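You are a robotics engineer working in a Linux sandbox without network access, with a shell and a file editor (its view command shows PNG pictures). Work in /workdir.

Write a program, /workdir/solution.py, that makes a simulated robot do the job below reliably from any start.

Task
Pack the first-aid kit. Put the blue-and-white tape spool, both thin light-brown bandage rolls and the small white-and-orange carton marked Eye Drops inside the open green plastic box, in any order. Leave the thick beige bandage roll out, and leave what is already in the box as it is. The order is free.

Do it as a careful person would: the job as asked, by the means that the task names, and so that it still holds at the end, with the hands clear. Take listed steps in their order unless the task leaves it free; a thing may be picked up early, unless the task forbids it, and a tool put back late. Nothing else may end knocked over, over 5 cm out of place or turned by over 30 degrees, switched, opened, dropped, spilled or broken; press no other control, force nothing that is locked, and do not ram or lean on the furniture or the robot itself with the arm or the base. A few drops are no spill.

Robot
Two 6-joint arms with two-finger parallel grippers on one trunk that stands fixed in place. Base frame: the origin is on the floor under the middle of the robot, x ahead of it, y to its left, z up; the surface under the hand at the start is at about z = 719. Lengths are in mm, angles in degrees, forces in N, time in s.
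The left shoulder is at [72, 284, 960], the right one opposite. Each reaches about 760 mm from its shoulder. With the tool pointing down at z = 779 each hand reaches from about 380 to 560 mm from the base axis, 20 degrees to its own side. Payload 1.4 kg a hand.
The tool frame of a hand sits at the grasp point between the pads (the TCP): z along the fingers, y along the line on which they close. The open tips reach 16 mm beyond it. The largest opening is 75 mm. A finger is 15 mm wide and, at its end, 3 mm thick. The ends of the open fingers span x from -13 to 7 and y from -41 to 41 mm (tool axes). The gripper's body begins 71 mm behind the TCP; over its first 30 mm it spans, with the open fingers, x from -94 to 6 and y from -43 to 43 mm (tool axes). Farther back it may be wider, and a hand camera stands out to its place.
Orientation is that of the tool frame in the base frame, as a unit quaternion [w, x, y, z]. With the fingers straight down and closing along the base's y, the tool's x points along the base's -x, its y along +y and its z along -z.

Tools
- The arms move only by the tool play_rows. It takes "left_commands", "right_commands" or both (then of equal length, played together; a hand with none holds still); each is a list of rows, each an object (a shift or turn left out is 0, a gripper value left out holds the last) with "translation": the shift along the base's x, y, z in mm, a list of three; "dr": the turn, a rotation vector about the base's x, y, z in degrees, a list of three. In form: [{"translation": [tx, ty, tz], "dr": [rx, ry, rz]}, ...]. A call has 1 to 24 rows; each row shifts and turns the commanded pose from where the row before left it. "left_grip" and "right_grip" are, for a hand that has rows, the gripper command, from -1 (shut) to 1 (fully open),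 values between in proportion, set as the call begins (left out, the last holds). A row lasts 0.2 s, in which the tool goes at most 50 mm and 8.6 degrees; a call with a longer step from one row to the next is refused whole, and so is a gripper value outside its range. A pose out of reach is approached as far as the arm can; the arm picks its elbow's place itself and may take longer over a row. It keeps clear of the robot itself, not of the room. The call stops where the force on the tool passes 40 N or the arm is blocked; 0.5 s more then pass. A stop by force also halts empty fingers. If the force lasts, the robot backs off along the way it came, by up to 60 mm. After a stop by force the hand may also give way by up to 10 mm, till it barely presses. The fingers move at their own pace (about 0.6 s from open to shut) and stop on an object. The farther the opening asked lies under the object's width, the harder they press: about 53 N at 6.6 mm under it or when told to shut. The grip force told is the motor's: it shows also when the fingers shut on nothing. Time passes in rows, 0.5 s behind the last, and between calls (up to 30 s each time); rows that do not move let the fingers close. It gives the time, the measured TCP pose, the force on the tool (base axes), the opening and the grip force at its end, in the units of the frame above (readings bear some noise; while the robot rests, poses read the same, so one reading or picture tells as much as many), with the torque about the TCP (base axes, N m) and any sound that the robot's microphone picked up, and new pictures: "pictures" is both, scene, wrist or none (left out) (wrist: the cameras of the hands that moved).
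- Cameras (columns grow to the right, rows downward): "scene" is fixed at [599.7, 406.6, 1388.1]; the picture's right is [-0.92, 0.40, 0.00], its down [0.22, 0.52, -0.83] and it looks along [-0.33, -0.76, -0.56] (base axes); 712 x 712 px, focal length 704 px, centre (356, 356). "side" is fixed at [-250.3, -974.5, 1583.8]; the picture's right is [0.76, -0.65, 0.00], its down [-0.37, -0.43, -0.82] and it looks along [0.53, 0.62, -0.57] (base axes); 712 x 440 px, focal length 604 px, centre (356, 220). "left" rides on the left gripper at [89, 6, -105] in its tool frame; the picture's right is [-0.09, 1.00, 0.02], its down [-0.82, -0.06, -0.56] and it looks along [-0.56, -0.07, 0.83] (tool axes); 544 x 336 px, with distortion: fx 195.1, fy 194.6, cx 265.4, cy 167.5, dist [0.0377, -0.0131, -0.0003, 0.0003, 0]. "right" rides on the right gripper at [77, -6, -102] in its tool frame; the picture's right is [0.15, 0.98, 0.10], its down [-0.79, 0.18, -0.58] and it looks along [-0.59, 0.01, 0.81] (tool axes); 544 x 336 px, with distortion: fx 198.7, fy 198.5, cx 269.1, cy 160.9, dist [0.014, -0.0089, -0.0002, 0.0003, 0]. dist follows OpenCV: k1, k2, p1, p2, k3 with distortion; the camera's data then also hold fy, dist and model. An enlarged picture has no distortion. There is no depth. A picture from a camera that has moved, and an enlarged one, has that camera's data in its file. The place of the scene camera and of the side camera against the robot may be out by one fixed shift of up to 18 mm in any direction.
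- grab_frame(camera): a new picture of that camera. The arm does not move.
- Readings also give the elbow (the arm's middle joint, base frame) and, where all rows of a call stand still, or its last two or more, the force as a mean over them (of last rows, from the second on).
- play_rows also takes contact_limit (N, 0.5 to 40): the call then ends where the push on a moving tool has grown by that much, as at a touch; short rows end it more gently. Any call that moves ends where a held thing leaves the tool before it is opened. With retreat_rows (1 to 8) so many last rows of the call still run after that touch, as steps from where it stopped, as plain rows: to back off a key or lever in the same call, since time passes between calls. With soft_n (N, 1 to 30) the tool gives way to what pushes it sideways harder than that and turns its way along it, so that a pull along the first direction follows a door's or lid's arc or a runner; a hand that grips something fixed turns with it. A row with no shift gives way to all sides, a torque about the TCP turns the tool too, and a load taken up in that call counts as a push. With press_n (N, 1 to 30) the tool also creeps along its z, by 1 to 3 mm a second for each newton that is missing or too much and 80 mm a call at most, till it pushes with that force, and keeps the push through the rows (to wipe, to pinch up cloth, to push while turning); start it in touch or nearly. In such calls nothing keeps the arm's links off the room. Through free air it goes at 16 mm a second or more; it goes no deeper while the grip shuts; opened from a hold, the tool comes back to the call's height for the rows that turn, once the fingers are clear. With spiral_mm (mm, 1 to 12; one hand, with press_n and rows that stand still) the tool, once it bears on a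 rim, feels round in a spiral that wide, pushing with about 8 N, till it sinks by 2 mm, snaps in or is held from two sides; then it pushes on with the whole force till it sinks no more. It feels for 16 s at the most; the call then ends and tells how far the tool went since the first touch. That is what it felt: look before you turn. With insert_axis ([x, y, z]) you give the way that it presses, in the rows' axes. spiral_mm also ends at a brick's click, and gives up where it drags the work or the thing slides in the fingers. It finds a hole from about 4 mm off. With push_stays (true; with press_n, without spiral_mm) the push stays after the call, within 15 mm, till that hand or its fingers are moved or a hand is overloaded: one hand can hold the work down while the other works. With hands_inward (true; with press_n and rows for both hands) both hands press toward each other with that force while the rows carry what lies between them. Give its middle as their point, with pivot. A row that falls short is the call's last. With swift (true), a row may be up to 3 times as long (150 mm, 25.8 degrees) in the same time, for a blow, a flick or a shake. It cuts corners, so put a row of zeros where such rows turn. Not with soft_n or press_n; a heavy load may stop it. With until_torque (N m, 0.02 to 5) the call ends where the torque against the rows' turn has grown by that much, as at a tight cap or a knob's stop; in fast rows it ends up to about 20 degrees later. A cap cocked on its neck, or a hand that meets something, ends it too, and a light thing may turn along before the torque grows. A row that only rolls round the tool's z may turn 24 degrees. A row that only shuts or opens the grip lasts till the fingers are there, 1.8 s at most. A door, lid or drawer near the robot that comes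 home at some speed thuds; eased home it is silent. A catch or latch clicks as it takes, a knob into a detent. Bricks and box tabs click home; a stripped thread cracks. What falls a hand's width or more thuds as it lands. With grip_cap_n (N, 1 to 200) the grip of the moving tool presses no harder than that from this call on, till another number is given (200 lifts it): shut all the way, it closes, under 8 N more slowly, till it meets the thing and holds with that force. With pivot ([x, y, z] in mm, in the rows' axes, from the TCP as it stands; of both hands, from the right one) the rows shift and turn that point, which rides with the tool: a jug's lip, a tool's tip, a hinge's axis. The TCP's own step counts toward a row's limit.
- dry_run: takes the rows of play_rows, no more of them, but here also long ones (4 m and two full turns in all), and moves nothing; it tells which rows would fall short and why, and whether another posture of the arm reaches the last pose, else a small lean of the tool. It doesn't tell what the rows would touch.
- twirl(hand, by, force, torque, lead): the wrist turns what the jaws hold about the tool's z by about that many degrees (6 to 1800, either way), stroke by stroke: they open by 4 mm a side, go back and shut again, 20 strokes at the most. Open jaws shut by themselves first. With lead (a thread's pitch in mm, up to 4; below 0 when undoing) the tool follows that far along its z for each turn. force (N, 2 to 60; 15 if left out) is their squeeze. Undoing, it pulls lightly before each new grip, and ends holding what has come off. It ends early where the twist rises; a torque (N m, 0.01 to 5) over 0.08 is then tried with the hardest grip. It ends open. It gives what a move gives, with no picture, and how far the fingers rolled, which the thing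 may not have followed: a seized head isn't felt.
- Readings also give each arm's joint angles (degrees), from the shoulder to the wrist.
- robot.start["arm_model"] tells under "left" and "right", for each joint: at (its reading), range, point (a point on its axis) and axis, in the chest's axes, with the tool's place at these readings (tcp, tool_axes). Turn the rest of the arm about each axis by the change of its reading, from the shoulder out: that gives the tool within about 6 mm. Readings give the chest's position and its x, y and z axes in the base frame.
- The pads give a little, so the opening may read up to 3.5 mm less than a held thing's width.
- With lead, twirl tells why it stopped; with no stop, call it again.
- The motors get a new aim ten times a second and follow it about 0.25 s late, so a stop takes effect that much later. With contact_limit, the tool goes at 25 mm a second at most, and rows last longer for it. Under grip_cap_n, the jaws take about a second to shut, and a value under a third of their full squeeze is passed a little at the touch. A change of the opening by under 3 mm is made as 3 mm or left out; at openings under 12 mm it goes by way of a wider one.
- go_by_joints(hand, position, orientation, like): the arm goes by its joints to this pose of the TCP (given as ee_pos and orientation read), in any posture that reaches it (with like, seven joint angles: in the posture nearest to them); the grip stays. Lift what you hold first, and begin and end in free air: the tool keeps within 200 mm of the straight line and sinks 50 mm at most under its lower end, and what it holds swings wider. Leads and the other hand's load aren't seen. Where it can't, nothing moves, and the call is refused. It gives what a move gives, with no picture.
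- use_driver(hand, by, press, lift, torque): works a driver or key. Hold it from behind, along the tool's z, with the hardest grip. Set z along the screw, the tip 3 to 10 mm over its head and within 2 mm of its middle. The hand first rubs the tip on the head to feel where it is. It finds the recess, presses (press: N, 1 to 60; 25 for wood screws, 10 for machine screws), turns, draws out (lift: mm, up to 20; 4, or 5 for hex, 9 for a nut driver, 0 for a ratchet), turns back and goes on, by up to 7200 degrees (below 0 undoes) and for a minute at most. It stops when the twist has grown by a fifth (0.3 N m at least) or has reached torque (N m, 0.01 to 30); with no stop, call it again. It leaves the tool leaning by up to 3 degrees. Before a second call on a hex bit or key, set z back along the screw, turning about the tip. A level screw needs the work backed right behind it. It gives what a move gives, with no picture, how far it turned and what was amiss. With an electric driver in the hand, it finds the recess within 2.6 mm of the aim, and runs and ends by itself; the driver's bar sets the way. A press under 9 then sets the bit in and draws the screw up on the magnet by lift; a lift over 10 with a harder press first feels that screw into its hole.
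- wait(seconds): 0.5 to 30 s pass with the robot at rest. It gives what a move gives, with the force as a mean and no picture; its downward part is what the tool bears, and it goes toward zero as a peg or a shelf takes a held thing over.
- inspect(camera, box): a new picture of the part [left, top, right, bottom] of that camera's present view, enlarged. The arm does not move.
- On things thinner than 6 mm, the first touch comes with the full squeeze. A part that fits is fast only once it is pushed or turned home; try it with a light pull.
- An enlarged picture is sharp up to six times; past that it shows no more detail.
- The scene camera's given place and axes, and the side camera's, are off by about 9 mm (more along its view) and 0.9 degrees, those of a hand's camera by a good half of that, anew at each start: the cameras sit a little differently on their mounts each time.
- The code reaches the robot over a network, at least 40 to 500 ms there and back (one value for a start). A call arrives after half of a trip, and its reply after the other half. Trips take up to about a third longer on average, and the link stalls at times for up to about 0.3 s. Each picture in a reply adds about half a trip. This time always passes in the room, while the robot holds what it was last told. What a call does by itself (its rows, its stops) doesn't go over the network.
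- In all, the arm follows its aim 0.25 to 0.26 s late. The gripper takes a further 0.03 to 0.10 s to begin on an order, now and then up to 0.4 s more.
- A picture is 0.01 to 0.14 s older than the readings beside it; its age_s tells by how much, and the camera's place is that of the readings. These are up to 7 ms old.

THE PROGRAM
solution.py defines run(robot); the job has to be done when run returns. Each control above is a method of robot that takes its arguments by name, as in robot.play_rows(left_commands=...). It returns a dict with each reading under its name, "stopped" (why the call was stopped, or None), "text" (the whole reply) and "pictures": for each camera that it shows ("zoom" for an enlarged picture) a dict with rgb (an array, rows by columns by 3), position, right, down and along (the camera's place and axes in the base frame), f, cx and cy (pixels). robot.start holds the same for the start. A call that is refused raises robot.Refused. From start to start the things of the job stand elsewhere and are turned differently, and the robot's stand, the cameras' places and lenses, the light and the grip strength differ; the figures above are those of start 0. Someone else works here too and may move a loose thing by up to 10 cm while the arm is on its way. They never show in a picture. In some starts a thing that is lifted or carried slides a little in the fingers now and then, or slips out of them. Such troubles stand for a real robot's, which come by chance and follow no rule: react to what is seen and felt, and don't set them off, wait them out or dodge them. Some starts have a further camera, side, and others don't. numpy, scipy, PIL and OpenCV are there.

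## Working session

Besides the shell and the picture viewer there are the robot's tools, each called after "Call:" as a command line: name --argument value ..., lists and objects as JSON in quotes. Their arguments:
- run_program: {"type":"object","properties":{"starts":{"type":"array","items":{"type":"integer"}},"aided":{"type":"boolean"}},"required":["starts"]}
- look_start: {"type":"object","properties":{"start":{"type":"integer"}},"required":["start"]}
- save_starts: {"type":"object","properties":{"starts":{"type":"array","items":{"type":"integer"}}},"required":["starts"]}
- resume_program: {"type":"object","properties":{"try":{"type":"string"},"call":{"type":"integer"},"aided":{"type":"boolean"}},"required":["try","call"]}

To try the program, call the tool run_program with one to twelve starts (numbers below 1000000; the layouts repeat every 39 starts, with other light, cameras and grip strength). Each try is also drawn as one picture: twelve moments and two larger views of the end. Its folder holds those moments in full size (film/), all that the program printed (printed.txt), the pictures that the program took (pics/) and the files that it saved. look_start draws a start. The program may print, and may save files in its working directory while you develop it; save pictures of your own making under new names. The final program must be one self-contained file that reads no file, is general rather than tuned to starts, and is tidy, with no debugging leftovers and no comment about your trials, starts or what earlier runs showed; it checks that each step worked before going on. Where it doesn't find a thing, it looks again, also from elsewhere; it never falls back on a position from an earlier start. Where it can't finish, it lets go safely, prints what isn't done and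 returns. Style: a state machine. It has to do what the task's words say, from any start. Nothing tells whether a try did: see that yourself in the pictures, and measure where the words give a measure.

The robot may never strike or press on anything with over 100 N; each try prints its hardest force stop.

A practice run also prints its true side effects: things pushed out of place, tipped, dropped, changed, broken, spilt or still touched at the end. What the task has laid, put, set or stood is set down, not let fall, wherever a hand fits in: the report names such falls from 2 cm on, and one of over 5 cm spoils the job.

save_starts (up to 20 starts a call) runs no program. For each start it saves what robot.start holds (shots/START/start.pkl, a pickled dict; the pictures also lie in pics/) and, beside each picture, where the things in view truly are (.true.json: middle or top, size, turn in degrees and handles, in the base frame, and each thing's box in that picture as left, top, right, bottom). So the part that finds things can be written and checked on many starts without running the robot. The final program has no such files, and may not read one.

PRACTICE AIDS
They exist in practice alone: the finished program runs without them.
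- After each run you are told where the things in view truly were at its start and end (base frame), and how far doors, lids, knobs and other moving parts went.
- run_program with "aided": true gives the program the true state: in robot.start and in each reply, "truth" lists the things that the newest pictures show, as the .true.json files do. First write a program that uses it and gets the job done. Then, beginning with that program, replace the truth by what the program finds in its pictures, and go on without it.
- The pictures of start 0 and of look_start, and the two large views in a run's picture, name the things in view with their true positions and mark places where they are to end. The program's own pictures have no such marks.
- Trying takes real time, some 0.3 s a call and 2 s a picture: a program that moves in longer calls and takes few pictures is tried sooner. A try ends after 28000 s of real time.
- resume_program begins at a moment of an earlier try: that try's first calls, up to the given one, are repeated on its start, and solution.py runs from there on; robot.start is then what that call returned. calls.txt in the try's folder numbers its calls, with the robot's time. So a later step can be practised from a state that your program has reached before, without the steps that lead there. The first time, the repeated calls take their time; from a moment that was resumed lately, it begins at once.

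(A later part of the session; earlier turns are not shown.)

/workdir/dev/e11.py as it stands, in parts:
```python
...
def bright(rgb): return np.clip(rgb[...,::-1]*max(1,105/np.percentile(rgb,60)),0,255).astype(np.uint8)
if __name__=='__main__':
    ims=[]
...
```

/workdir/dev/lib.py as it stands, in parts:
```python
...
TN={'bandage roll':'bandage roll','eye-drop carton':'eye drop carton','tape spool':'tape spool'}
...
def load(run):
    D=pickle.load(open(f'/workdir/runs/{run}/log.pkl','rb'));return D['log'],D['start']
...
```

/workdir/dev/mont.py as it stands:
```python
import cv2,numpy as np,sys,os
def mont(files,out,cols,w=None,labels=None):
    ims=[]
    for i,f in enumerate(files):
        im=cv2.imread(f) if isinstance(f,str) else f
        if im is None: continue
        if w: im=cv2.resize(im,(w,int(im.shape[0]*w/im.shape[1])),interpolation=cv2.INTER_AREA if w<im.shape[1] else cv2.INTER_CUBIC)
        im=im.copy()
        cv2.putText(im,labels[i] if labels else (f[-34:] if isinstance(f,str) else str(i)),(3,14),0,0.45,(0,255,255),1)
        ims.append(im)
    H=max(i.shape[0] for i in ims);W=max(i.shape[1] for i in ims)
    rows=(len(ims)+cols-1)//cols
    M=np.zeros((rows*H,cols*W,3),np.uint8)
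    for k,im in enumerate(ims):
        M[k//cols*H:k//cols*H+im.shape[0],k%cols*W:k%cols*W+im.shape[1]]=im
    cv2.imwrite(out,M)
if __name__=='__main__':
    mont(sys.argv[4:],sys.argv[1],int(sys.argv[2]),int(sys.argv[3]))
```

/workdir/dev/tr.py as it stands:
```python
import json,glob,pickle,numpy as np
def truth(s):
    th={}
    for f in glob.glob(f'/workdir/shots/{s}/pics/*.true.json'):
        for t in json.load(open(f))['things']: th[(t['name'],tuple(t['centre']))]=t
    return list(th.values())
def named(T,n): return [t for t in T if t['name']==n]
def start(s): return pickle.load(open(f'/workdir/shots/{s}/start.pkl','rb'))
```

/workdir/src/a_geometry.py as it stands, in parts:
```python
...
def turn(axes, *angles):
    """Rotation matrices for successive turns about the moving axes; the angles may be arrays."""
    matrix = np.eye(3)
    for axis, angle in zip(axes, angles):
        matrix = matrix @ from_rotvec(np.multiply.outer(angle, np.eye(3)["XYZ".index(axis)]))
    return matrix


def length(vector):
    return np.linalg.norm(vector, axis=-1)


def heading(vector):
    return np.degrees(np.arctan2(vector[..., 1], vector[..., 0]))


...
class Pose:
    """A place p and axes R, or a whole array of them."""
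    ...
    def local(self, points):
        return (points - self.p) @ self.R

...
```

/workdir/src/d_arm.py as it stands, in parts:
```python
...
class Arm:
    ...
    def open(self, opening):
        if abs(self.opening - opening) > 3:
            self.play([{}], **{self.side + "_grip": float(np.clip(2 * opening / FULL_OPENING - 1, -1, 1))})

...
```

```bash
cd /workdir; ls runs/011_start7 runs/011_start7/film; cat runs/011_start7/printed.txt; cat dev/brief.sh dev/show.py dev/res.py; dev/brief.sh 011_start7
```

```text
runs/011_start7:
calls.txt
film
film.png
log.pkl
log.txt
pics
printed.txt
solution.py

runs/011_start7/film:
00_0s.png
01_22s.png
02_55s.png
03_75s.png
04_98s.png
05_124s.png
06_157s.png
07_186s.png
08_238s.png
09_280s.png
10_349s.png
11_382s.png
#!/bin/bash
# brief.sh RUN [regex]
grep -E "${2:-== (appr|grasp|set_d)|STOP|touch|refit|set down|finds|# grasp|grip_cap|lean|Error}" /workdir/runs/$1/log.txt | sed -E 's/array\(//g; s/  */ /g; s/([0-9]\.[0-9])[0-9]{3,}/\1/g; s/right_//g; s/[][(),]//g' | cut -c1-${3:-150}
# show.py RUN COLS WIDTH n... (mN = height map after call N; 'maps' = all last scan views + maps; state names allowed)
from lib import *
D=pickle.load(open(f'/workdir/runs/{sys.argv[1]}/log.pkl','rb'))['log'];ims=[];lab=[]
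def bright(rgb): return np.clip(rgb[...,::-1]*max(1,105/np.percentile(rgb,60)),0,255).astype(np.uint8)
def mapim(e):
    p=[x for x in D if 'pic' in x and x['n']<=e['n']][-1];v=View(p['pic']);B=find_box(v,p['box'][0],200,[30,30,10,4,4,10])[0]
    G=B.carry(patch(73,119,.75)+22*UP);o=bright(v.sample(v.rgb,G))
    return np.vstack([o,cv2.resize(cv2.applyColorMap((e['H']*3.4).astype(np.uint8),cv2.COLORMAP_TURBO),o.shape[1::-1],interpolation=0)])
for a in sys.argv[4:]:
    for e in D:
        if 'pic' in e and (a==str(e['n']) or a==e['state']): ims.append(bright(e['pic']['rgb']));lab.append(f"{e['n']} {e['state']}")
        if 'H' in e and a in('maps',f"m{e['n']}"): ims.append(mapim(e));lab.append(f"map {e['n']}")
mont(ims,'/workdir/view/a.png',int(sys.argv[2]),int(sys.argv[3]),lab)
# res.py RUNNO : final places of the four things in box axes, from the logged truth
from lib import *
import os,re
for d in sorted(glob.glob(f'/workdir/runs/{sys.argv[1]}_*'),key=lambda d:int(d.split('start')[1])):
    txt=open(d+'/log.txt').read();st=re.findall(r'^== (\w+)',txt,re.M)
    print(os.path.basename(d),''.join(dict(survey='V',sweep='W',scan_box='B',choose=' ',approach='a',grasp='g',carry='c',set_down='s',put_back='P',finish='F').get(s,s) for s in st),'ERR' if 'Traceback' in txt else '')
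 # lean 2.5 3.3 0.0 box  593.4 -377.2 718.9
== approach bandage roll
 # grasp 29 28.0 40.0  465.5 -247.6 739.9 147.0 -26.0 -40.0 285.0
 # finds 'b' 0.93  483.3 -238.5 738.7 49.0 'b' 0.8  535.2 -128.1 729.5 49.0
 # grasp 42 28.0 20.0  480.1 -241.4 747.6 158.0 -7.0 -40.0 347.0
== approach bandage roll
 # grasp 38 28.0 20.0  480.1 -241.4 747.6 158.0 -7.0 -40.0 347.0
 # finds 'b' 0.84  481.7 -235.6 736.8 50.0 'b' 0.81  529.5 -126.5 729.6 50.0
 # grasp 35 28.0 20.0  478.6 -238.5 745.7 158.0 -7.0 -41.0 345.0
== grasp bandage roll
 # grasp 33 28.0 20.0  477.0 -238.5 745.6 158.0 -7.0 -41.0 344.0
 24 r t=60.0 n=6 p= 477.7 -238.4 744.5 lag=-0.5 -0.6 -2.8 F=0.2 0.1 1.4 o=23.9 g=8.2 grip_cap_n=12.00 grip=-1.00 
 # set down 6.14 16.0 60.0 19.9 80.0 0.0 -6.0 156.0 19.0 35.0 494.0
 # refit 0.64  8.9 -11.0 7.9 0.7 1.4 0.1
== set_down bandage roll
 # touch 5.83  3.3 -0.4 3.7
 # lean 2.7 3.0 0.0 box  593.7 -377.3 719.5
== approach bandage roll
 # grasp 31 28.0 20.0  519.1 -146.1 741.8 159.0 -6.0 -26.0 415.0
 # finds 'b' 0.86  530.7 -129.4 739.3 50.0
 # grasp 32 28.0 20.0  527.9 -132.7 748.2 160.0 -7.0 -30.0 430.0
== grasp bandage roll
 # grasp 31 28.0 20.0  528.2 -133.1 747.8 160.0 -7.0 -30.0 430.0
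 68 r t=145.9 n=6 p= 526.0 -133.7 746.3 lag=-1.4 -0.8 -3.9 F=-3.8 -1.0 2.1 o=24.2 g=9.9 grip_cap_n=12.00 grip=-1.00 
 # set down 9.9  24.0 -15.0 23.0  60.0 -10.0 -0.0 177.0 25.0 61.0 500.0
 # refit 0.63 7.8 0.3 2.0  1.0 1.1 -0.6
== set_down bandage roll
 # touch 6.05  1.5 -0.6 2.6
 # lean 2.7 3.1 0.0 box  593.3 -377.0 719.0
== approach eye-drop carton
 # grasp 31 31.0 10.0 302.4 -36.4 743.2 166.0 -1.0 9.0 324.0
 # finds 'e' 0.91 307.8 -12.8 736.2 40.0 'e' 0.68 297.5 -23.3 757.6 42.0
 # grasp 29 31.0 12.0 305.5 -15.5 745.5 164.0 -1.0 8.0 331.0
== approach eye-drop carton
 # grasp 29 31.0 12.0 305.5 -15.5 745.5 164.0 -1.0 8.0 331.0
 # finds 'e' 0.8 309.1 -12.0 736.4 39.0
 # grasp 29 31.0 12.0 306.8 -14.6 745.8 164.0 -0.0 9.0 333.0
== grasp eye-drop carton
 # grasp 28 31.0 15.0 306.8 -15.1 745.8 161.0 -0.0 8.0 322.0
 114 r t=234.9 n=6 p=304.1 -17.3 746.0 lag= 1.5 -0.3 -3.9 F=-0.7 -1.1 1.3 o=31.7 g=8.9 grip_cap_n=7.00 grip=-1.00 
 # set down 2.94 -28.0 20.0 48.0 100.0 0.0 -6.0 157.0 11.0 21.0 494.0
 # refit 0.62 11.6 -8.0 5.9 0.1 0.6 0.4
== set_down eye-drop carton
 # touch 4.88 3.8 0.4 1.2
 # lean 2.7 3.1 0.0 box  593.7 -376.9 719.1
== approach tape spool
 # grasp 35 39.0 32.0  649.4 -240.8 739.6 155.0 27.0 45.0 498.0
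 # finds 't' 1.0  669.4 -239.3 736.4 1.0
 # grasp 37 39.0 32.0  664.6 -236.8 744.2 150.0 21.0 31.0 499.0
== grasp tape spool
 # grasp 35 39.0 32.0  662.9 -239.8 743.2 149.0 21.0 30.0 497.0
 158 r t=316.7 n=6 p= 663.8 -239.5 742.5 lag=-2.1 -2.1 -8.9 F=-6.0 -0.9 1.6 o=37.6 g=8.4 grip_cap_n=12.00 grip=-1.00 
 # set down 5.55  4.0 -80.0 43.0 90.0 0.0 6.0 156.0 19.0 35.0 381.0
 # refit 0.85  4.2 0.5 -1.8  0.2 1.3 -0.5
== set_down tape spool
 # touch 4.93  3.3 -0.7 -4.6
 # lean 2.9 3.0 0.0 box  593.2 -376.2 719.1
== approach eye-drop carton
 # grasp None
```

```bash
cd /workdir/dev && cat ../runs/011_start7/printed.txt; python show.py 011_start7 3 544 scan_box; python - <<'E'
import pickle,numpy as np
D=pickle.load(open('/workdir/runs/011_start7/log.pkl','rb'))['log']
for e in D:
    if e.get('truth'):
        for t in e['truth']:
            if 'spoon' in str(t.get('name')): print(e['n'],e['state'],{k:v for k,v in t.items() if k not in('name','box','boxes')})
E
```

```text
4 scan_box {'centre': [541.0, -397.0, 723.0], 'size': [17.0, 111.0, 7.0], 'yaw': -131.0, 'tilt': 0, 'foot_top_z': [719.0, 727.0]}
6 scan_box {'centre': [541.0, -397.0, 723.0], 'size': [17.0, 111.0, 7.0], 'yaw': -131.0, 'tilt': 0, 'foot_top_z': [719.0, 727.0]}
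8 scan_box {'centre': [541.0, -397.0, 723.0], 'size': [17.0, 111.0, 7.0], 'yaw': -131.0, 'tilt': 0, 'foot_top_z': [719.0, 727.0]}
11 approach {'centre': [541.0, -397.0, 723.0], 'size': [17.0, 111.0, 7.0], 'yaw': -131.0, 'tilt': 0, 'foot_top_z': [719.0, 727.0]}
13 approach {'centre': [541.0, -397.0, 723.0], 'size': [17.0, 111.0, 7.0], 'yaw': -131.0, 'tilt': 0, 'foot_top_z': [719.0, 727.0]}
16 grasp {'centre': [541.0, -397.0, 723.0], 'size': [17.0, 111.0, 7.0], 'yaw': -131.0, 'tilt': 0, 'foot_top_z': [719.0, 727.0]}
23 grasp {'centre': [541.0, -397.0, 723.0], 'size': [17.0, 111.0, 7.0], 'yaw': -131.0, 'tilt': 0, 'foot_top_z': [719.0, 727.0]}
28 carry {'centre': [541.0, -397.0, 723.0], 'size': [17.0, 111.0, 7.0], 'yaw': -131.0, 'tilt': 0, 'foot_top_z': [719.0, 727.0]}
43 set_down {'centre': [541.0, -397.0, 723.0], 'size': [17.0, 111.0, 7.0], 'yaw': -131.0, 'tilt': 0, 'foot_top_z': [719.0, 727.0]}
49 scan_box {'centre': [541.0, -397.0, 723.0], 'size': [17.0, 111.0, 7.0], 'yaw': -131.0, 'tilt': 0, 'foot_top_z': [719.0, 727.0]}
51 scan_box {'centre': [541.0, -397.0, 723.0], 'size': [17.0, 111.0, 7.0], 'yaw': -131.0, 'tilt': 0, 'foot_top_z': [719.0, 727.0]}
53 scan_box {'centre': [541.0, -397.0, 723.0], 'size': [17.0, 111.0, 7.0], 'yaw': -131.0, 'tilt': 0, 'foot_top_z': [719.0, 727.0]}
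56 approach {'centre': [541.0, -397.0, 723.0], 'size': [17.0, 111.0, 7.0], 'yaw': -131.0, 'tilt': 0, 'foot_top_z': [719.0, 727.0]}
60 grasp {'centre': [541.0, -397.0, 723.0], 'size': [17.0, 111.0, 7.0], 'yaw': -131.0, 'tilt': 0, 'foot_top_z': [719.0, 727.0]}
67 grasp {'centre': [541.0, -397.0, 723.0], 'size': [17.0, 111.0, 7.0], 'yaw': -131.0, 'tilt': 0, 'foot_top_z': [719.0, 727.0]}
72 carry {'centre': [541.0, -397.0, 723.0], 'size': [17.0, 111.0, 7.0], 'yaw': -131.0, 'tilt': 0, 'foot_top_z': [719.0, 727.0]}
88 set_down {'centre': [541.0, -397.0, 723.0], 'size': [17.0, 111.0, 7.0], 'yaw': -131.0, 'tilt': 4, 'foot_top_z': [719.0, 727.0]}
94 scan_box {'centre': [543.0, -396.0, 724.0], 'size': [17.0, 111.0, 7.0], 'yaw': -131.0, 'tilt': 38, 'foot_top_z': [714.0, 733.0]}
96 scan_box {'centre': [543.0, -396.0, 724.0], 'size': [17.0, 111.0, 7.0], 'yaw': -131.0, 'tilt': 38, 'foot_top_z': [714.0, 733.0]}
98 scan_box {'centre': [543.0, -396.0, 724.0], 'size': [17.0, 111.0, 7.0], 'yaw': -131.0, 'tilt': 38, 'foot_top_z': [714.0, 733.0]}
101 approach {'centre': [543.0, -396.0, 724.0], 'size': [17.0, 111.0, 7.0], 'yaw': -131.0, 'tilt': 38, 'foot_top_z': [714.0, 733.0]}
106 grasp {'centre': [543.0, -396.0, 724.0], 'size': [17.0, 111.0, 7.0], 'yaw': -131.0, 'tilt': 38, 'foot_top_z': [714.0, 733.0]}
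113 grasp {'centre': [543.0, -396.0, 724.0], 'size': [17.0, 111.0, 7.0], 'yaw': -131.0, 'tilt': 38, 'foot_top_z': [714.0, 733.0]}
117 carry {'centre': [543.0, -396.0, 724.0], 'size': [17.0, 111.0, 7.0], 'yaw': -131.0, 'tilt': 38, 'foot_top_z': [714.0, 733.0]}
131 set_down {'centre': [543.0, -396.0, 724.0], 'size': [17.0, 111.0, 7.0], 'yaw': -132.0, 'tilt': 39, 'foot_top_z': [714.0, 733.0]}
138 scan_box {'centre': [543.0, -396.0, 724.0], 'size': [17.0, 111.0, 7.0], 'yaw': -132.0, 'tilt': 39, 'foot_top_z': [714.0, 733.0]}
140 scan_box {'centre': [543.0, -396.0, 724.0], 'size': [17.0, 111.0, 7.0], 'yaw': -132.0, 'tilt': 39, 'foot_top_z': [714.0, 733.0]}
142 scan_box {'centre': [543.0, -396.0, 724.0], 'size': [17.0, 111.0, 7.0], 'yaw': -132.0, 'tilt': 39, 'foot_top_z': [714.0, 733.0]}
144 approach {'centre': [543.0, -396.0, 724.0], 'size': [17.0, 111.0, 7.0], 'yaw': -132.0, 'tilt': 39, 'foot_top_z': [714.0, 733.0]}
148 grasp {'centre': [543.0, -396.0, 724.0], 'size': [17.0, 111.0, 7.0], 'yaw': -132.0, 'tilt': 39, 'foot_top_z': [714.0, 733.0]}
157 grasp {'centre': [543.0, -396.0, 724.0], 'size': [17.0, 111.0, 7.0], 'yaw': -132.0, 'tilt': 39, 'foot_top_z': [714.0, 733.0]}
161 carry {'centre': [543.0, -396.0, 724.0], 'size': [17.0, 111.0, 7.0], 'yaw': -132.0, 'tilt': 39, 'foot_top_z': [714.0, 733.0]}
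176 set_down {'centre': [543.0, -396.0, 724.0], 'size': [17.0, 111.0, 7.0], 'yaw': -132.0, 'tilt': 39, 'foot_top_z': [714.0, 733.0]}
183 scan_box {'centre': [542.0, -396.0, 724.0], 'size': [17.0, 111.0, 7.0], 'yaw': -131.0, 'tilt': 38, 'foot_top_z': [714.0, 733.0]}
185 scan_box {'centre': [542.0, -396.0, 724.0], 'size': [17.0, 111.0, 7.0], 'yaw': -131.0, 'tilt': 38, 'foot_top_z': [714.0, 733.0]}
187 scan_box {'centre': [542.0, -396.0, 724.0], 'size': [17.0, 111.0, 7.0], 'yaw': -131.0, 'tilt': 38, 'foot_top_z': [714.0, 733.0]}
190 survey {'centre': [542.0, -396.0, 724.0], 'size': [17.0, 111.0, 7.0], 'yaw': -131.0, 'tilt': 38, 'foot_top_z': [714.0, 733.0]}
191 survey {'centre': [542.0, -396.0, 724.0], 'size': [17.0, 111.0, 7.0], 'yaw': -131.0, 'tilt': 38, 'foot_top_z': [714.0, 733.0]}
```

View /workdir/view/a.png

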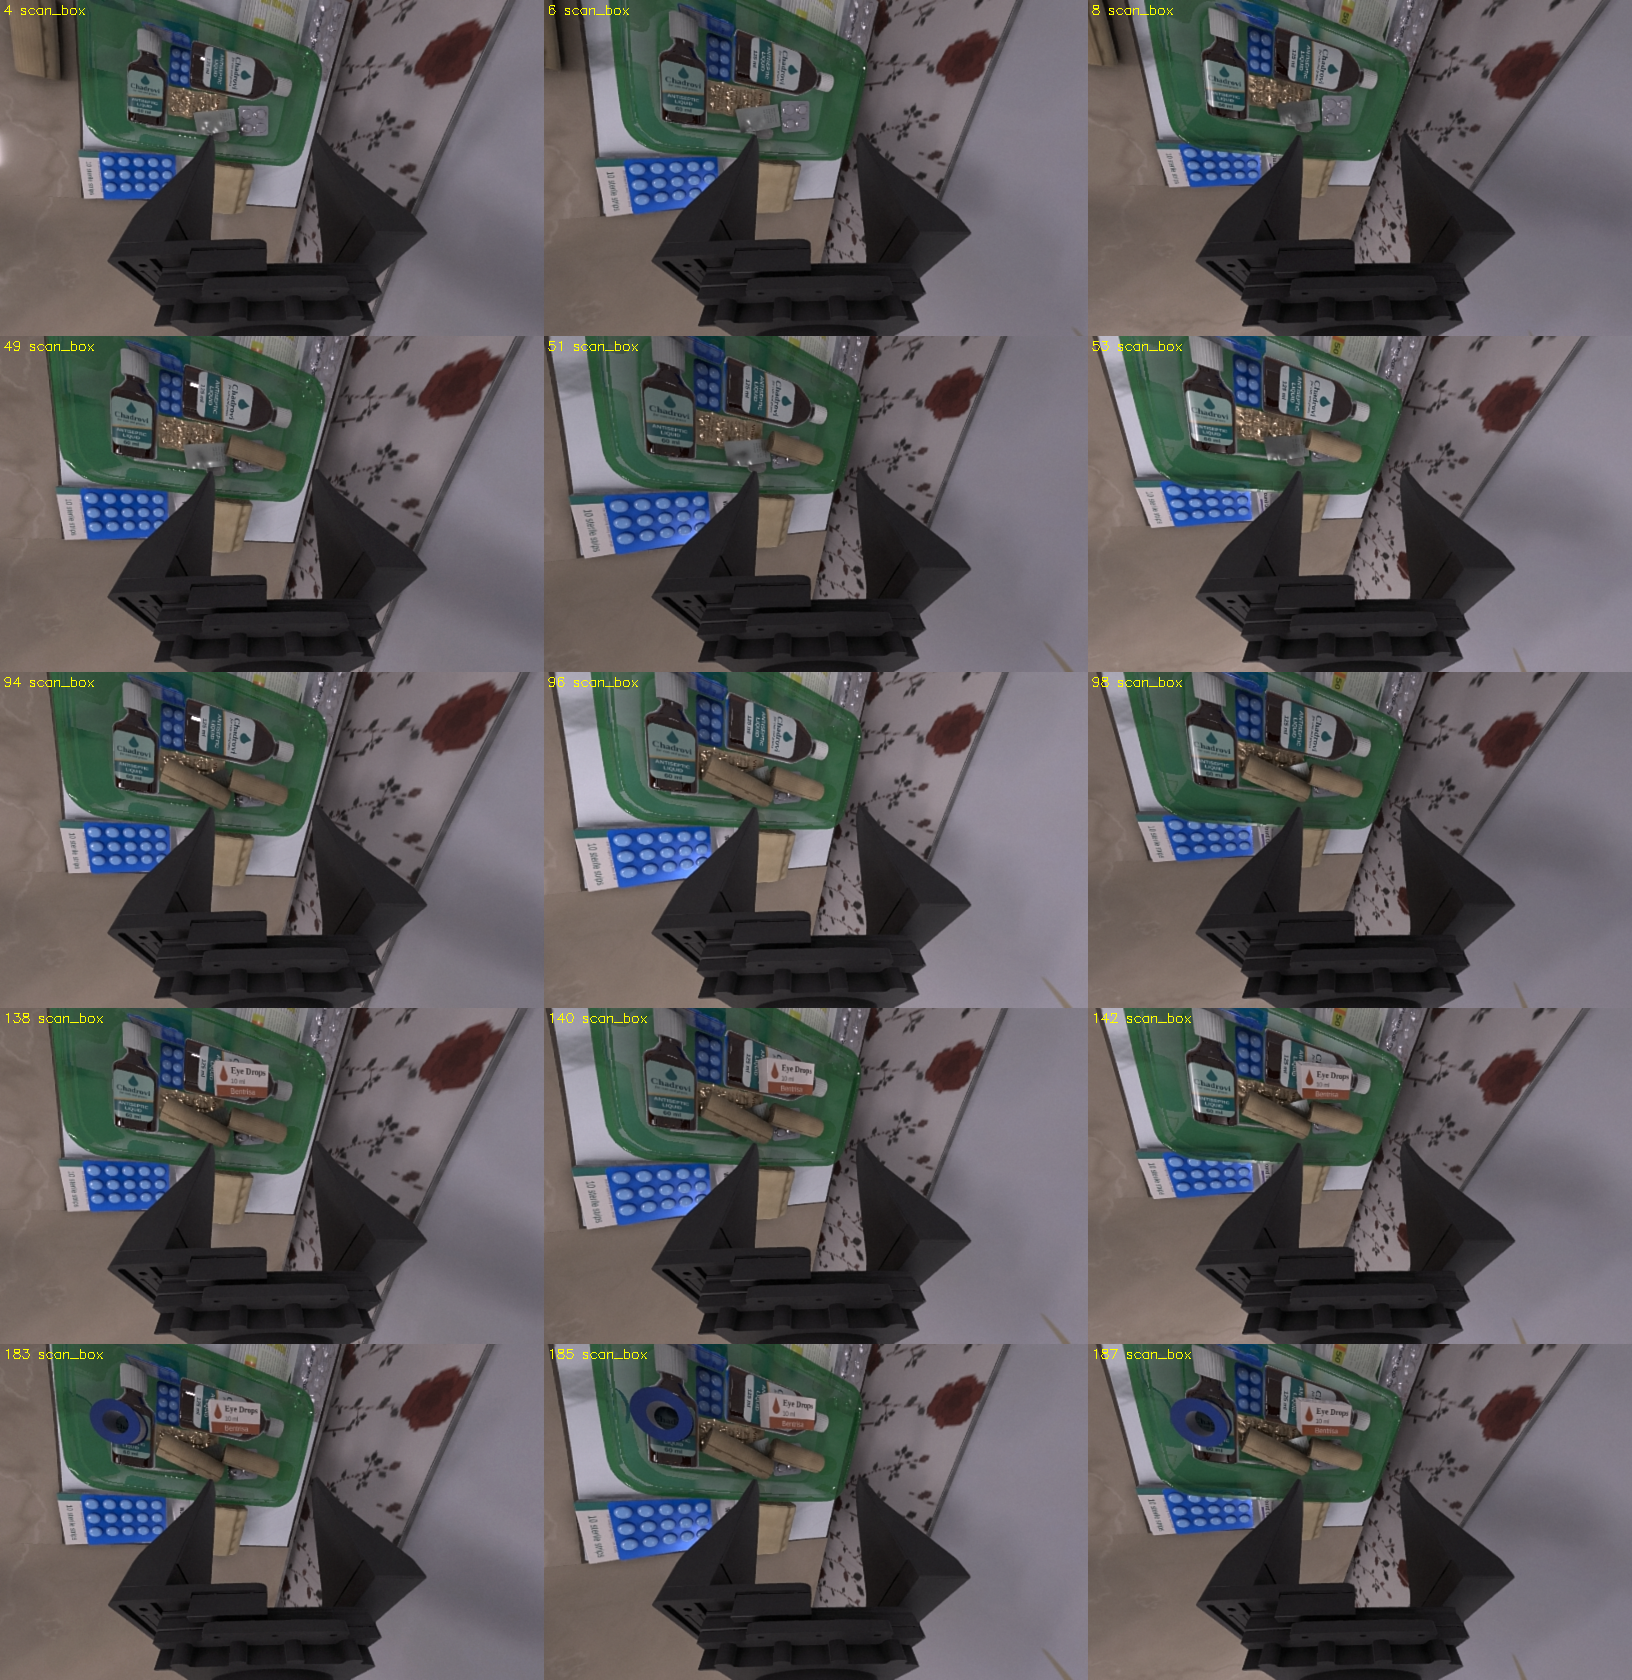

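```bash
cd /workdir/dev && cat lib.py; cat > fx.py <<'E'
# fx.py RUNNO : what moved (from logged truth), in box axes
from lib import *
import os
JOB=('roll','spool','Eye','eye')
def bf(T):
    b=[t for t in T.values() if 'box' in t['name'] and 'green' in t['name'] or t['name'].startswith('first')]
    return b[0]
for d in sorted(glob.glob(f'/workdir/runs/{sys.argv[1]}*'),key=lambda d:(d[:18],int(d.split('start')[1]))):
    L=pickle.load(open(d+'/log.pkl','rb'));first={};last={}
    for e in [L['start']]+L['log']:
        for t in e.get('truth') or []:
            if 'centre' in t: first.setdefault(t['name'],t);last[t['name']]=t
    if len(sys.argv)>2: print(list(first));break
    b=[t for n,t in last.items() if t['size'][1]>200 and t['size'][2]>60 and t['size'][1]<260][0]
    B=Pose(np.array(b['centre'])-[0,0,b['size'][2]/2],turn('Z',b['yaw']))
    if B.R[:2,1]@B.p[:2]<0:B.R=B.R@turn('Z',180)
    out=[];out2=[]
    for n,t in last.items():
        f=first[n];dp=length(np.array(t['centre'])-f['centre']);dy=(t['yaw']-f['yaw']+180)%360-180;dt=t['tilt']-f['tilt']
        l=B.local(np.array(t['centre'])).round().astype(int)
        if dp>60 and abs(l[0])<80 and abs(l[1])<125: out.append(f"{n[:4]}{tuple(l.tolist())}y{(t['yaw']-heading(B.R[:,0]))%180:.0f}t{t['tilt']}")
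        elif dp>2.5 or abs(dy)>4 or abs(dt)>4: out2.append(f"{n}: {dp:.0f}mm y{dy:.0f} t{dt}")
    print(os.path.basename(d),' '.join(out),'\n      ','; '.join(out2))
E
python fx.py 011 x; python fx.py 01; python fx.py 009;python fx.py 008
```

```text
import glob,sys
sys.path.insert(0,'/workdir/dev')
for _f in sorted(glob.glob('/workdir/src/[a-y]_*.py')): exec(compile(open(_f).read(),_f,'exec'))
from tr import *
from mont import mont
import time,pickle
np.set_printoptions(precision=1,suppress=True,linewidth=200,floatmode='fixed',sign=' ')
TN={'bandage roll':'bandage roll','eye-drop carton':'eye drop carton','tape spool':'tape spool'}
def draw(v,things,scale=1,box=None):
    im=cv2.resize(np.clip(v.rgb[...,::-1]*(110/np.median(v.rgb)),0,255).astype(np.uint8),None,fx=scale,fy=scale)
    for t in things:
        P=v.outline(t.pose.carry(t.stance.marked),40)[0];U=((v.project(P)+.5)*scale).astype(int)
        for u in U: cv2.circle(im,tuple(u),0,(0,255,255),-1)
        cv2.putText(im,f'{t.kind.name[0]}{t.score:.2f}',tuple(U.max(0)),0,.4,(0,255,0),1)
    if box is not None:
        for u in ((v.project(v.outline(box.carry(LIP),120)[0])+.5)*scale).astype(int): cv2.circle(im,tuple(u),0,(255,0,255),-1)
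    return im
def load(run):
    D=pickle.load(open(f'/workdir/runs/{run}/log.pkl','rb'));return D['log'],D['start']
def wview(e):
    """View of a logged wrist picture as the program saw it, and the tool pose"""
    v=View(e['pic']);A=Arm.__new__(Arm);A.side=e['cam'];A.base=np.array([60.,-300 if e['cam']=='right' else 300,960]);A.lean=e['lean'];A.eye=Pose(*e['eye']);A.opening=e['open']
    A.read=v.camera@Pose(*e['mount']).inverse();return A.mounted(v,A.pose),A.pose
KN={k.name:k for k in KINDS}
def grey(a): return cv2.cvtColor(np.clip(a*255,0,255).astype(np.uint8),8)
['tape spool', 'first-aid box', 'bandage roll', 'eye drop carton', 'plaster pack', 'tablet strip', 'antiseptic bottle', 'left bench drawer', 'tube cap', 'ointment tube', 'bottle cap', 'medicine spoon', 'short tablet strip', 'cut tablet strip', 'vitamin strip', 'cotton wool wad', 'empty foil wrapper', 'antacid strip', 'crepe bandage', 'cotton bud pouch', 'foil tablet strip']Traceback (most recent call last):
  File "/workdir/dev/fx.py", line 14, in <module>
    b=[t for n,t in last.items() if t['size'][1]>200 and t['size'][2]>60 and t['size'][1]<260][0]
                                    ~^^^^^^^^
KeyError: 'size'
Traceback (most recent call last):
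  File "/workdir/dev/fx.py", line 9, in <module>
    L=pickle.load(open(d+'/log.pkl','rb'));first={};last={}
                  ~~~~^^^^^^^^^^^^^^^^^^^
FileNotFoundError: [Errno 2] No such file or directory: '/workdir/runs/009_start13/log.pkl'
Traceback (most recent call last):
  File "/workdir/dev/fx.py", line 14, in <module>
    b=[t for n,t in last.items() if t['size'][1]>200 and t['size'][2]>60 and t['size'][1]<260][0]
                                    ~^^^^^^^^
KeyError: 'size'
```

```bash
cd /workdir/dev && cat tr.py; python - <<'E'
import pickle
L=pickle.load(open('/workdir/runs/011_start7/log.pkl','rb'))
for t in L['log'][3]['truth'] if 'truth' in L['log'][3] else [e for e in L['log'] if e.get('truth')][0]['truth']: print({k:v for k,v in t.items() if k not in('box','boxes')})
E
```

```text
import json,glob,pickle,numpy as np
def truth(s):
    th={}
    for f in glob.glob(f'/workdir/shots/{s}/pics/*.true.json'):
        for t in json.load(open(f))['things']: th[(t['name'],tuple(t['centre']))]=t
    return list(th.values())
def named(T,n): return [t for t in T if t['name']==n]
def start(s): return pickle.load(open(f'/workdir/shots/{s}/start.pkl','rb'))
{'name': 'tape spool', 'centre': [662.0, -241.0, 729.0], 'size': [39.0, 39.0, 26.0], 'yaw': 42.0, 'tilt': 0, 'foot_top_z': [716.0, 742.0]}
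{'name': 'first-aid box', 'centre': [598.0, -379.0, 753.0], 'size': [145.0, 237.0, 74.0], 'yaw': -132.0, 'tilt': 0, 'foot_top_z': [716.0, 790.0]}
{'name': 'bandage roll', 'centre': [528.0, -142.0, 729.0], 'corners': [[513.0, -175.0, 736.0], [567.0, -119.0, 733.0], [548.0, -101.0, 724.0], [494.0, -157.0, 726.0]], 'top_z': 745.0}
{'name': 'bandage roll', 'centre': [479.0, -238.0, 728.0], 'corners': [[460.0, -277.0, 724.0], [515.0, -220.0, 726.0], [496.0, -203.0, 735.0], [442.0, -260.0, 735.0]], 'top_z': 744.0}
{'name': 'eye drop carton', 'centre': [313.0, -28.0, 731.0], 'size': [56.0, 32.0, 30.0], 'yaw': 38.0, 'tilt': 0, 'foot_top_z': [716.0, 746.0]}
{'name': 'empty foil wrapper', 'centre': [580.0, -404.0, 726.0], 'corners': [[599.0, -430.0, 725.0], [613.0, -402.0, 725.0], [560.0, -377.0, 725.0], [547.0, -405.0, 726.0]], 'top_z': 726.0, 'own_corners': [[560.0, -377.0, 725.0], [547.0, -405.0, 726.0], [599.0, -430.0, 725.0], [613.0, -402.0, 725.0]], 'lies_open': 1.0}
{'name': 'antacid strip', 'centre': [629.0, -434.0, 722.0], 'size': [46.0, 47.0, 5.0], 'yaw': -121.0, 'tilt': 0, 'foot_top_z': [719.0, 724.0]}
{'name': 'antiseptic bottle', 'centre': [644.0, -374.0, 735.0], 'size': [53.0, 31.0, 132.0], 'yaw': -131.0, 'tilt': 90, 'foot_top_z': [718.0, 751.0]}
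{'name': 'crepe bandage', 'centre': [536.0, -489.0, 738.0], 'corners': [[588.0, -491.0, 740.0], [538.0, -440.0, 741.0], [487.0, -490.0, 741.0], [538.0, -542.0, 740.0]], 'top_z': 761.0}
{'name': 'medicine spoon', 'centre': [541.0, -397.0, 723.0], 'size': [17.0, 111.0, 7.0], 'yaw': -131.0, 'tilt': 0, 'foot_top_z': [719.0, 727.0]}
{'name': 'vitamin strip', 'centre': [572.0, -374.0, 722.0], 'size': [38.0, 78.0, 6.0], 'yaw': -131.0, 'tilt': 0, 'foot_top_z': [719.0, 725.0]}
{'name': 'bottle cap', 'centre': [688.0, -413.0, 734.0], 'size': [23.0, 23.0, 21.0], 'yaw': -131.0, 'tilt': 90, 'foot_top_z': [723.0, 746.0]}
{'name': 'antiseptic bottle', 'centre': [538.0, -323.0, 732.0], 'size': [42.0, 25.0, 100.0], 'yaw': -42.0, 'tilt': 90, 'foot_top_z': [719.0, 745.0]}
{'name': 'cut tablet strip', 'centre': [581.0, -324.0, 722.0], 'size': [46.0, 26.0, 5.0], 'yaw': -132.0, 'tilt': 0, 'foot_top_z': [719.0, 725.0]}
{'name': 'ointment tube', 'centre': [491.0, -461.0, 722.0], 'size': [25.0, 17.0, 83.0], 'yaw': -36.0, 'tilt': 83, 'foot_top_z': [708.0, 736.0]}
{'name': 'short tablet strip', 'centre': [591.0, -295.0, 735.0], 'size': [32.0, 48.0, 4.0], 'yaw': 47.0, 'tilt': 96, 'foot_top_z': [719.0, 751.0]}
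```

```bash
cd /workdir/dev && cat > fx.py <<'E'
# fx.py RUNNO : what moved (from logged truth), in box axes
from lib import *
import os
def boxpose(T):
    b=named(T,'first-aid box')[0]
    B=Pose(np.array(b['centre'])-[0,0,37],turn('Z',b['yaw']))
    if B.R[:2,1]@B.p[:2]<0:B.R=B.R@turn('Z',180)
    return B
def merge(es):
    T=[]
    for e in es:
        for t in e['truth']:
            if 'centre' in t and not any(o['name']==t['name'] and length(np.array(o['centre'])-t['centre'])<8 for o in T): T.append(t)
    return T
def ang(t):
    if 'yaw' in t: return t['yaw'],t['tilt']
    c=np.array(t['corners']);a,b=c[1]-c[0],c[2]-c[1]
    if length(b)>length(a):a=b
    return heading(a),round(abs(np.degrees(np.arcsin(a[2]/length(a)))))
if __name__=='__main__':
  for d in sorted(glob.glob(f'/workdir/runs/{sys.argv[1]}*'),key=lambda d:(d[:18],int(d.split('start')[1]))):
    if not os.path.exists(d+'/log.pkl'):continue
    L=pickle.load(open(d+'/log.pkl','rb'));E=[e for e in [L['start']]+L['log'] if e.get('truth')]
    if not E: continue
    A=merge(E[:4]);Z=merge(E[:-6:-1]);B=boxpose(Z);out=[];out2=[]
    for t in Z:
        n=t['name'];c=named(A,n)
        if not c: continue
        f=min(c,key=lambda f:length(np.array(t['centre'])-f['centre']));dp=length(np.array(t['centre'])-f['centre'])
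        (y0,t0),(y1,t1)=ang(f),ang(t);dy=(y1-y0+90)%180-90
        l=B.local(np.array(t['centre'])).round().astype(int)
        if n in TN.values(): out.append(f"{n[:4]}{str(tuple(l.tolist())).replace(' ','')}y{(y1-heading(B.R[:,0]))%180:.0f}t{t1}"+('' if abs(l[0])<70 and abs(l[1])<115 else ' OUT!'))
        elif dp>2.5 or abs(dy)>4 or abs(t1-t0)>4: out2.append(f"{n}: {dp:.0f}mm y{dy:.0f} t{t1-t0}")
    print(os.path.basename(d),' '.join(sorted(out)),'|','; '.join(out2))
E
python fx.py 0; python - <<'E'
from lib import *
from fx import *
for n in ['medicine spoon','empty foil wrapper','antacid strip','vitamin strip','cut tablet strip','short tablet strip']:
    P=[]
    for d in glob.glob('/workdir/runs/01*'):
        L=pickle.load(open(d+'/log.pkl','rb'));E=[e for e in [L['start']]+L['log'] if e.get('truth')];T=merge(E[:4]);B=boxpose(T)
        for t in named(T,n): P.append(np.r_[B.local(np.array(t['centre'])),(ang(t)[0]-heading(B.R[:,0])+90)%180-90,ang(t)[1]])
    print(n,np.min(P,0),np.max(P,0))
E
```

```text
medicine spoon [ 51.5 -30.8   6.0   1.0   0.0] [ 53.0 -29.8   7.0   2.0   0.0]
empty foil wrapper [ 30.5   2.5   9.0 -73.8   0.0] [ 31.5   4.0  10.0 -72.5   1.0]
antacid strip [ 20.1  59.8   5.0  10.0   0.0] [ 20.5  60.2   6.0  11.0   0.0]
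vitamin strip [ 12.7 -23.1   6.0   0.0   0.0] [ 14.1 -21.9   6.0   1.0   0.0]
cut tablet strip [-30.4 -49.9   5.0   0.0   0.0] [-28.8 -48.8   6.0   1.0   0.0]
short tablet strip [-58.8 -62.4  18.0  -1.0  96.0] [-57.3 -61.1  19.0   0.0  96.0]Traceback (most recent call last):
  File "/workdir/dev/fx.py", line 23, in <module>
    L=pickle.load(open(d+'/log.pkl','rb'));E=[e for e in [L['start']]+L['log'] if e.get('truth')]
                                                          ~^^^^^^^^^
TypeError: list indices must be integers or slices, not str
```

```bash
cd /workdir/dev && for r in 006 007 008 01; do python fx.py $r; done
```

```text
006_start0 band(13,17,20)y78t3 band(40,-23,18)y92t2 eye (-16,72,44)y151t14 eye (-5,79,35)y135t28 tape(5,-75,41)y47t5 tape(9,-81,121)y45t6 | bottle cap: 6mm y-4 t0; empty foil wrapper: 7mm y-5 t3; antacid strip: 10mm y-4 t0; medicine spoon: 15mm y-2 t0; cut tablet strip: 3mm y-2 t0; short tablet strip: 5mm y-2 t0; antiseptic bottle: 4mm y-2 t0; bottle cap: 6mm y-3 t0
007_start4 band(-127,-211,13)y178t1 OUT! band(23,-8,21)y92t0 eye (4,-3,50)y120t4 tape(10,67,126)y148t4 tape(18,74,21)y155t0 | empty foil wrapper: 4mm y0 t1; antacid strip: 4mm y0 t0; cotton wool wad: 3mm y11 t0
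007_start8 band(-15,-48,34)y23t15 band(18,-14,22)y101t1 eye (112,-276,15)y93t0 OUT! tape(-5,14,48)y27t5 tape(0,8,109)y27t4 | first-aid box: 4mm y-1 t0; short tablet strip: 5mm y1 t2; cotton wool wad: 1mm y5 t0; bottle cap: 4mm y1 t0; antiseptic bottle: 4mm y-2 t0; cut tablet strip: 3mm y-1 t0; antiseptic bottle: 4mm y1 t0; tablet strip: 242mm y-74 t0; empty foil wrapper: 8mm y-10 t1; medicine spoon: 3mm y0 t0; antacid strip: 3mm y-1 t0; bottle cap: 3mm y-2 t0
007_start13 band(-44,-45,39)y98t21 band(18,1,21)y83t0 eye (1,-67,47)y129t8 tape(-129,-38,13)y90t0 OUT! | short tablet strip: 3mm y1 t0; antiseptic bottle: 7mm y-3 t0; antiseptic bottle: 3mm y3 t0; vitamin strip: 4mm y0 t0; empty foil wrapper: 5mm y1 t2; bottle cap: 7mm y-3 t0
007_start17 band(-3,-45,21)y8t2 band(31,66,19)y76t0 eye (-29,-29,50)y100t3 tape(-2,73,42)y4t2 tape(-3,62,117)y4t1 tape(0,80,19)y6t10 | first-aid box: 5mm y3 t0; antiseptic bottle: 4mm y3 t0; empty foil wrapper: 6mm y2 t-1; vitamin strip: 7mm y3 t0; medicine spoon: 9mm y3 t0; antiseptic bottle: 8mm y7 t0; cut tablet strip: 6mm y3 t0; antacid strip: 4mm y3 t0; short tablet strip: 8mm y4 t1; bottle cap: 10mm y7 t0; bottle cap: 3mm y3 t0
008_start4 band(-32,23,46)y114t1 band(17,66,20)y129t0 band(27,65,19)y92t1 eye (-105,-317,15)y105t0 OUT! tape(-2,86,26)y27t54 tape(-7,78,47)y31t6 tape(-8,70,135)y29t7 | empty foil wrapper: 4mm y5 t1; antacid strip: 8mm y-7 t0
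008_start8 band(10,71,46)y153t16 band(19,67,20)y80t1 eye (-30,40,49)y110t4 tape(24,-26,130)y100t13 tape(26,-25,22)y104t0 | first-aid box: 4mm y-1 t0; antiseptic bottle: 4mm y-2 t0; vitamin strip: 3mm y-1 t0; antacid strip: 7mm y-5 t0; antiseptic bottle: 4mm y0 t0; cut tablet strip: 3mm y-1 t0; short tablet strip: 5mm y0 t1; bottle cap: 4mm y0 t0
008_start13 band(-25,2,46)y79t3 band(-34,-181,12)y177t1 OUT! eye (10,-57,37)y93t31 tape(-132,-34,13)y89t0 OUT! | cut tablet strip: 3mm y1 t0
010_start4 band(-7,77,34)y150t13 band(21,0,22)y83t2 eye (20,-61,40)y94t25 tape(-19,-18,47)y168t9 | vitamin strip: 3mm y0 t0; empty foil wrapper: 10mm y2 t2
010_start13 band(-30,23,46)y108t2 band(18,-1,21)y83t1 eye (13,-524,15)y128t0 OUT! tape(1,-75,41)y91t5 | empty foil wrapper: 4mm y7 t0; vitamin strip: 5mm y-1 t0Traceback (most recent call last):
  File "/workdir/dev/fx.py", line 30, in <module>
    (y0,t0),(y1,t1)=ang(f),ang(t);dy=(y1-y0+90)%180-90
                    ~~~^^^
  File "/workdir/dev/fx.py", line 17, in ang
    c=np.array(t['corners']);a,b=c[1]-c[0],c[2]-c[1]
               ~^^^^^^^^^^^
KeyError: 'corners'
```

```bash
cd /workdir/dev && sed -i "s/if 'centre' in t and not any/if 'centre' in t and ('yaw' in t or 'corners' in t) and not any/; s/Z=merge(E\[:-6:-1\])/Z=merge([e for e in E[::-1] if e.get('state') in('scan_box','survey')][:5])/" fx.py && python fx.py 011
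```

```text
011_start1 band(16,-33,22)y35t1 band(31,58,19)y67t1 eye (-37,-2,49)y94t4 tape(-1,86,23)y138t90 | empty foil wrapper: 6mm y-4 t1
011_start2 band(26,61,19)y83t2 band(34,-11,17)y100t6 eye (0,-14,39)y8t31 tape(6,-71,40)y41t6 | vitamin strip: 6mm y3 t0; empty foil wrapper: 6mm y-19 t3
011_start3 band(14,-28,21)y49t1 band(16,69,19)y92t1 eye (-26,12,48)y91t4 tape(6,-89,40)y80t5 | 
011_start5 band(10,70,19)y133t1 band(18,-22,21)y80t1 eye (-30,10,48)y93t4 tape(5,-74,40)y142t5 | first-aid box: 4mm y0 t0; antiseptic bottle: 3mm y0 t0; medicine spoon: 3mm y0 t0; bottle cap: 3mm y0 t0; vitamin strip: 4mm y-1 t0; cut tablet strip: 3mm y0 t0; antiseptic bottle: 4mm y-1 t0; bottle cap: 4mm y-1 t0; short tablet strip: 3mm y1 t0
011_start6 band(14,71,20)y133t1 band(24,-11,22)y76t1 eye (-28,11,49)y102t4 tape(2,-90,41)y99t5 | antacid strip: 4mm y2 t0
011_start7 band(19,64,19)y83t1 band(30,-21,21)y71t5 eye (-26,25,49)y101t4 tape(7,-87,41)y165t5 | antiseptic bottle: 3mm y0 t0; bottle cap: 3mm y0 t0; medicine spoon: 2mm y0 t38; empty foil wrapper: 5mm y10 t7; antacid strip: 6mm y1 t0
011_start13 band(10,68,19)y86t1 band(30,-7,21)y73t6 eye (-23,9,48)y96t5 tape(-2,-51,31)y81t34 | first-aid box: 7mm y2 t0; antiseptic bottle: 9mm y2 t0; bottle cap: 7mm y2 t0; medicine spoon: 9mm y-2 t16; short tablet strip: 6mm y1 t0; cut tablet strip: 6mm y2 t0; vitamin strip: 11mm y1 t0; empty foil wrapper: 13mm y9 t0; antiseptic bottle: 6mm y1 t0; antacid strip: 6mm y2 t0; bottle cap: 178mm y-88 t0
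011_start15 band(14,76,18)y155t7 band(28,-11,21)y100t0 eye (-29,8,48)y103t4 tape(-160,-21,13)y177t0 OUT! | medicine spoon: 1mm y1 t5; vitamin strip: 16mm y6 t0
```

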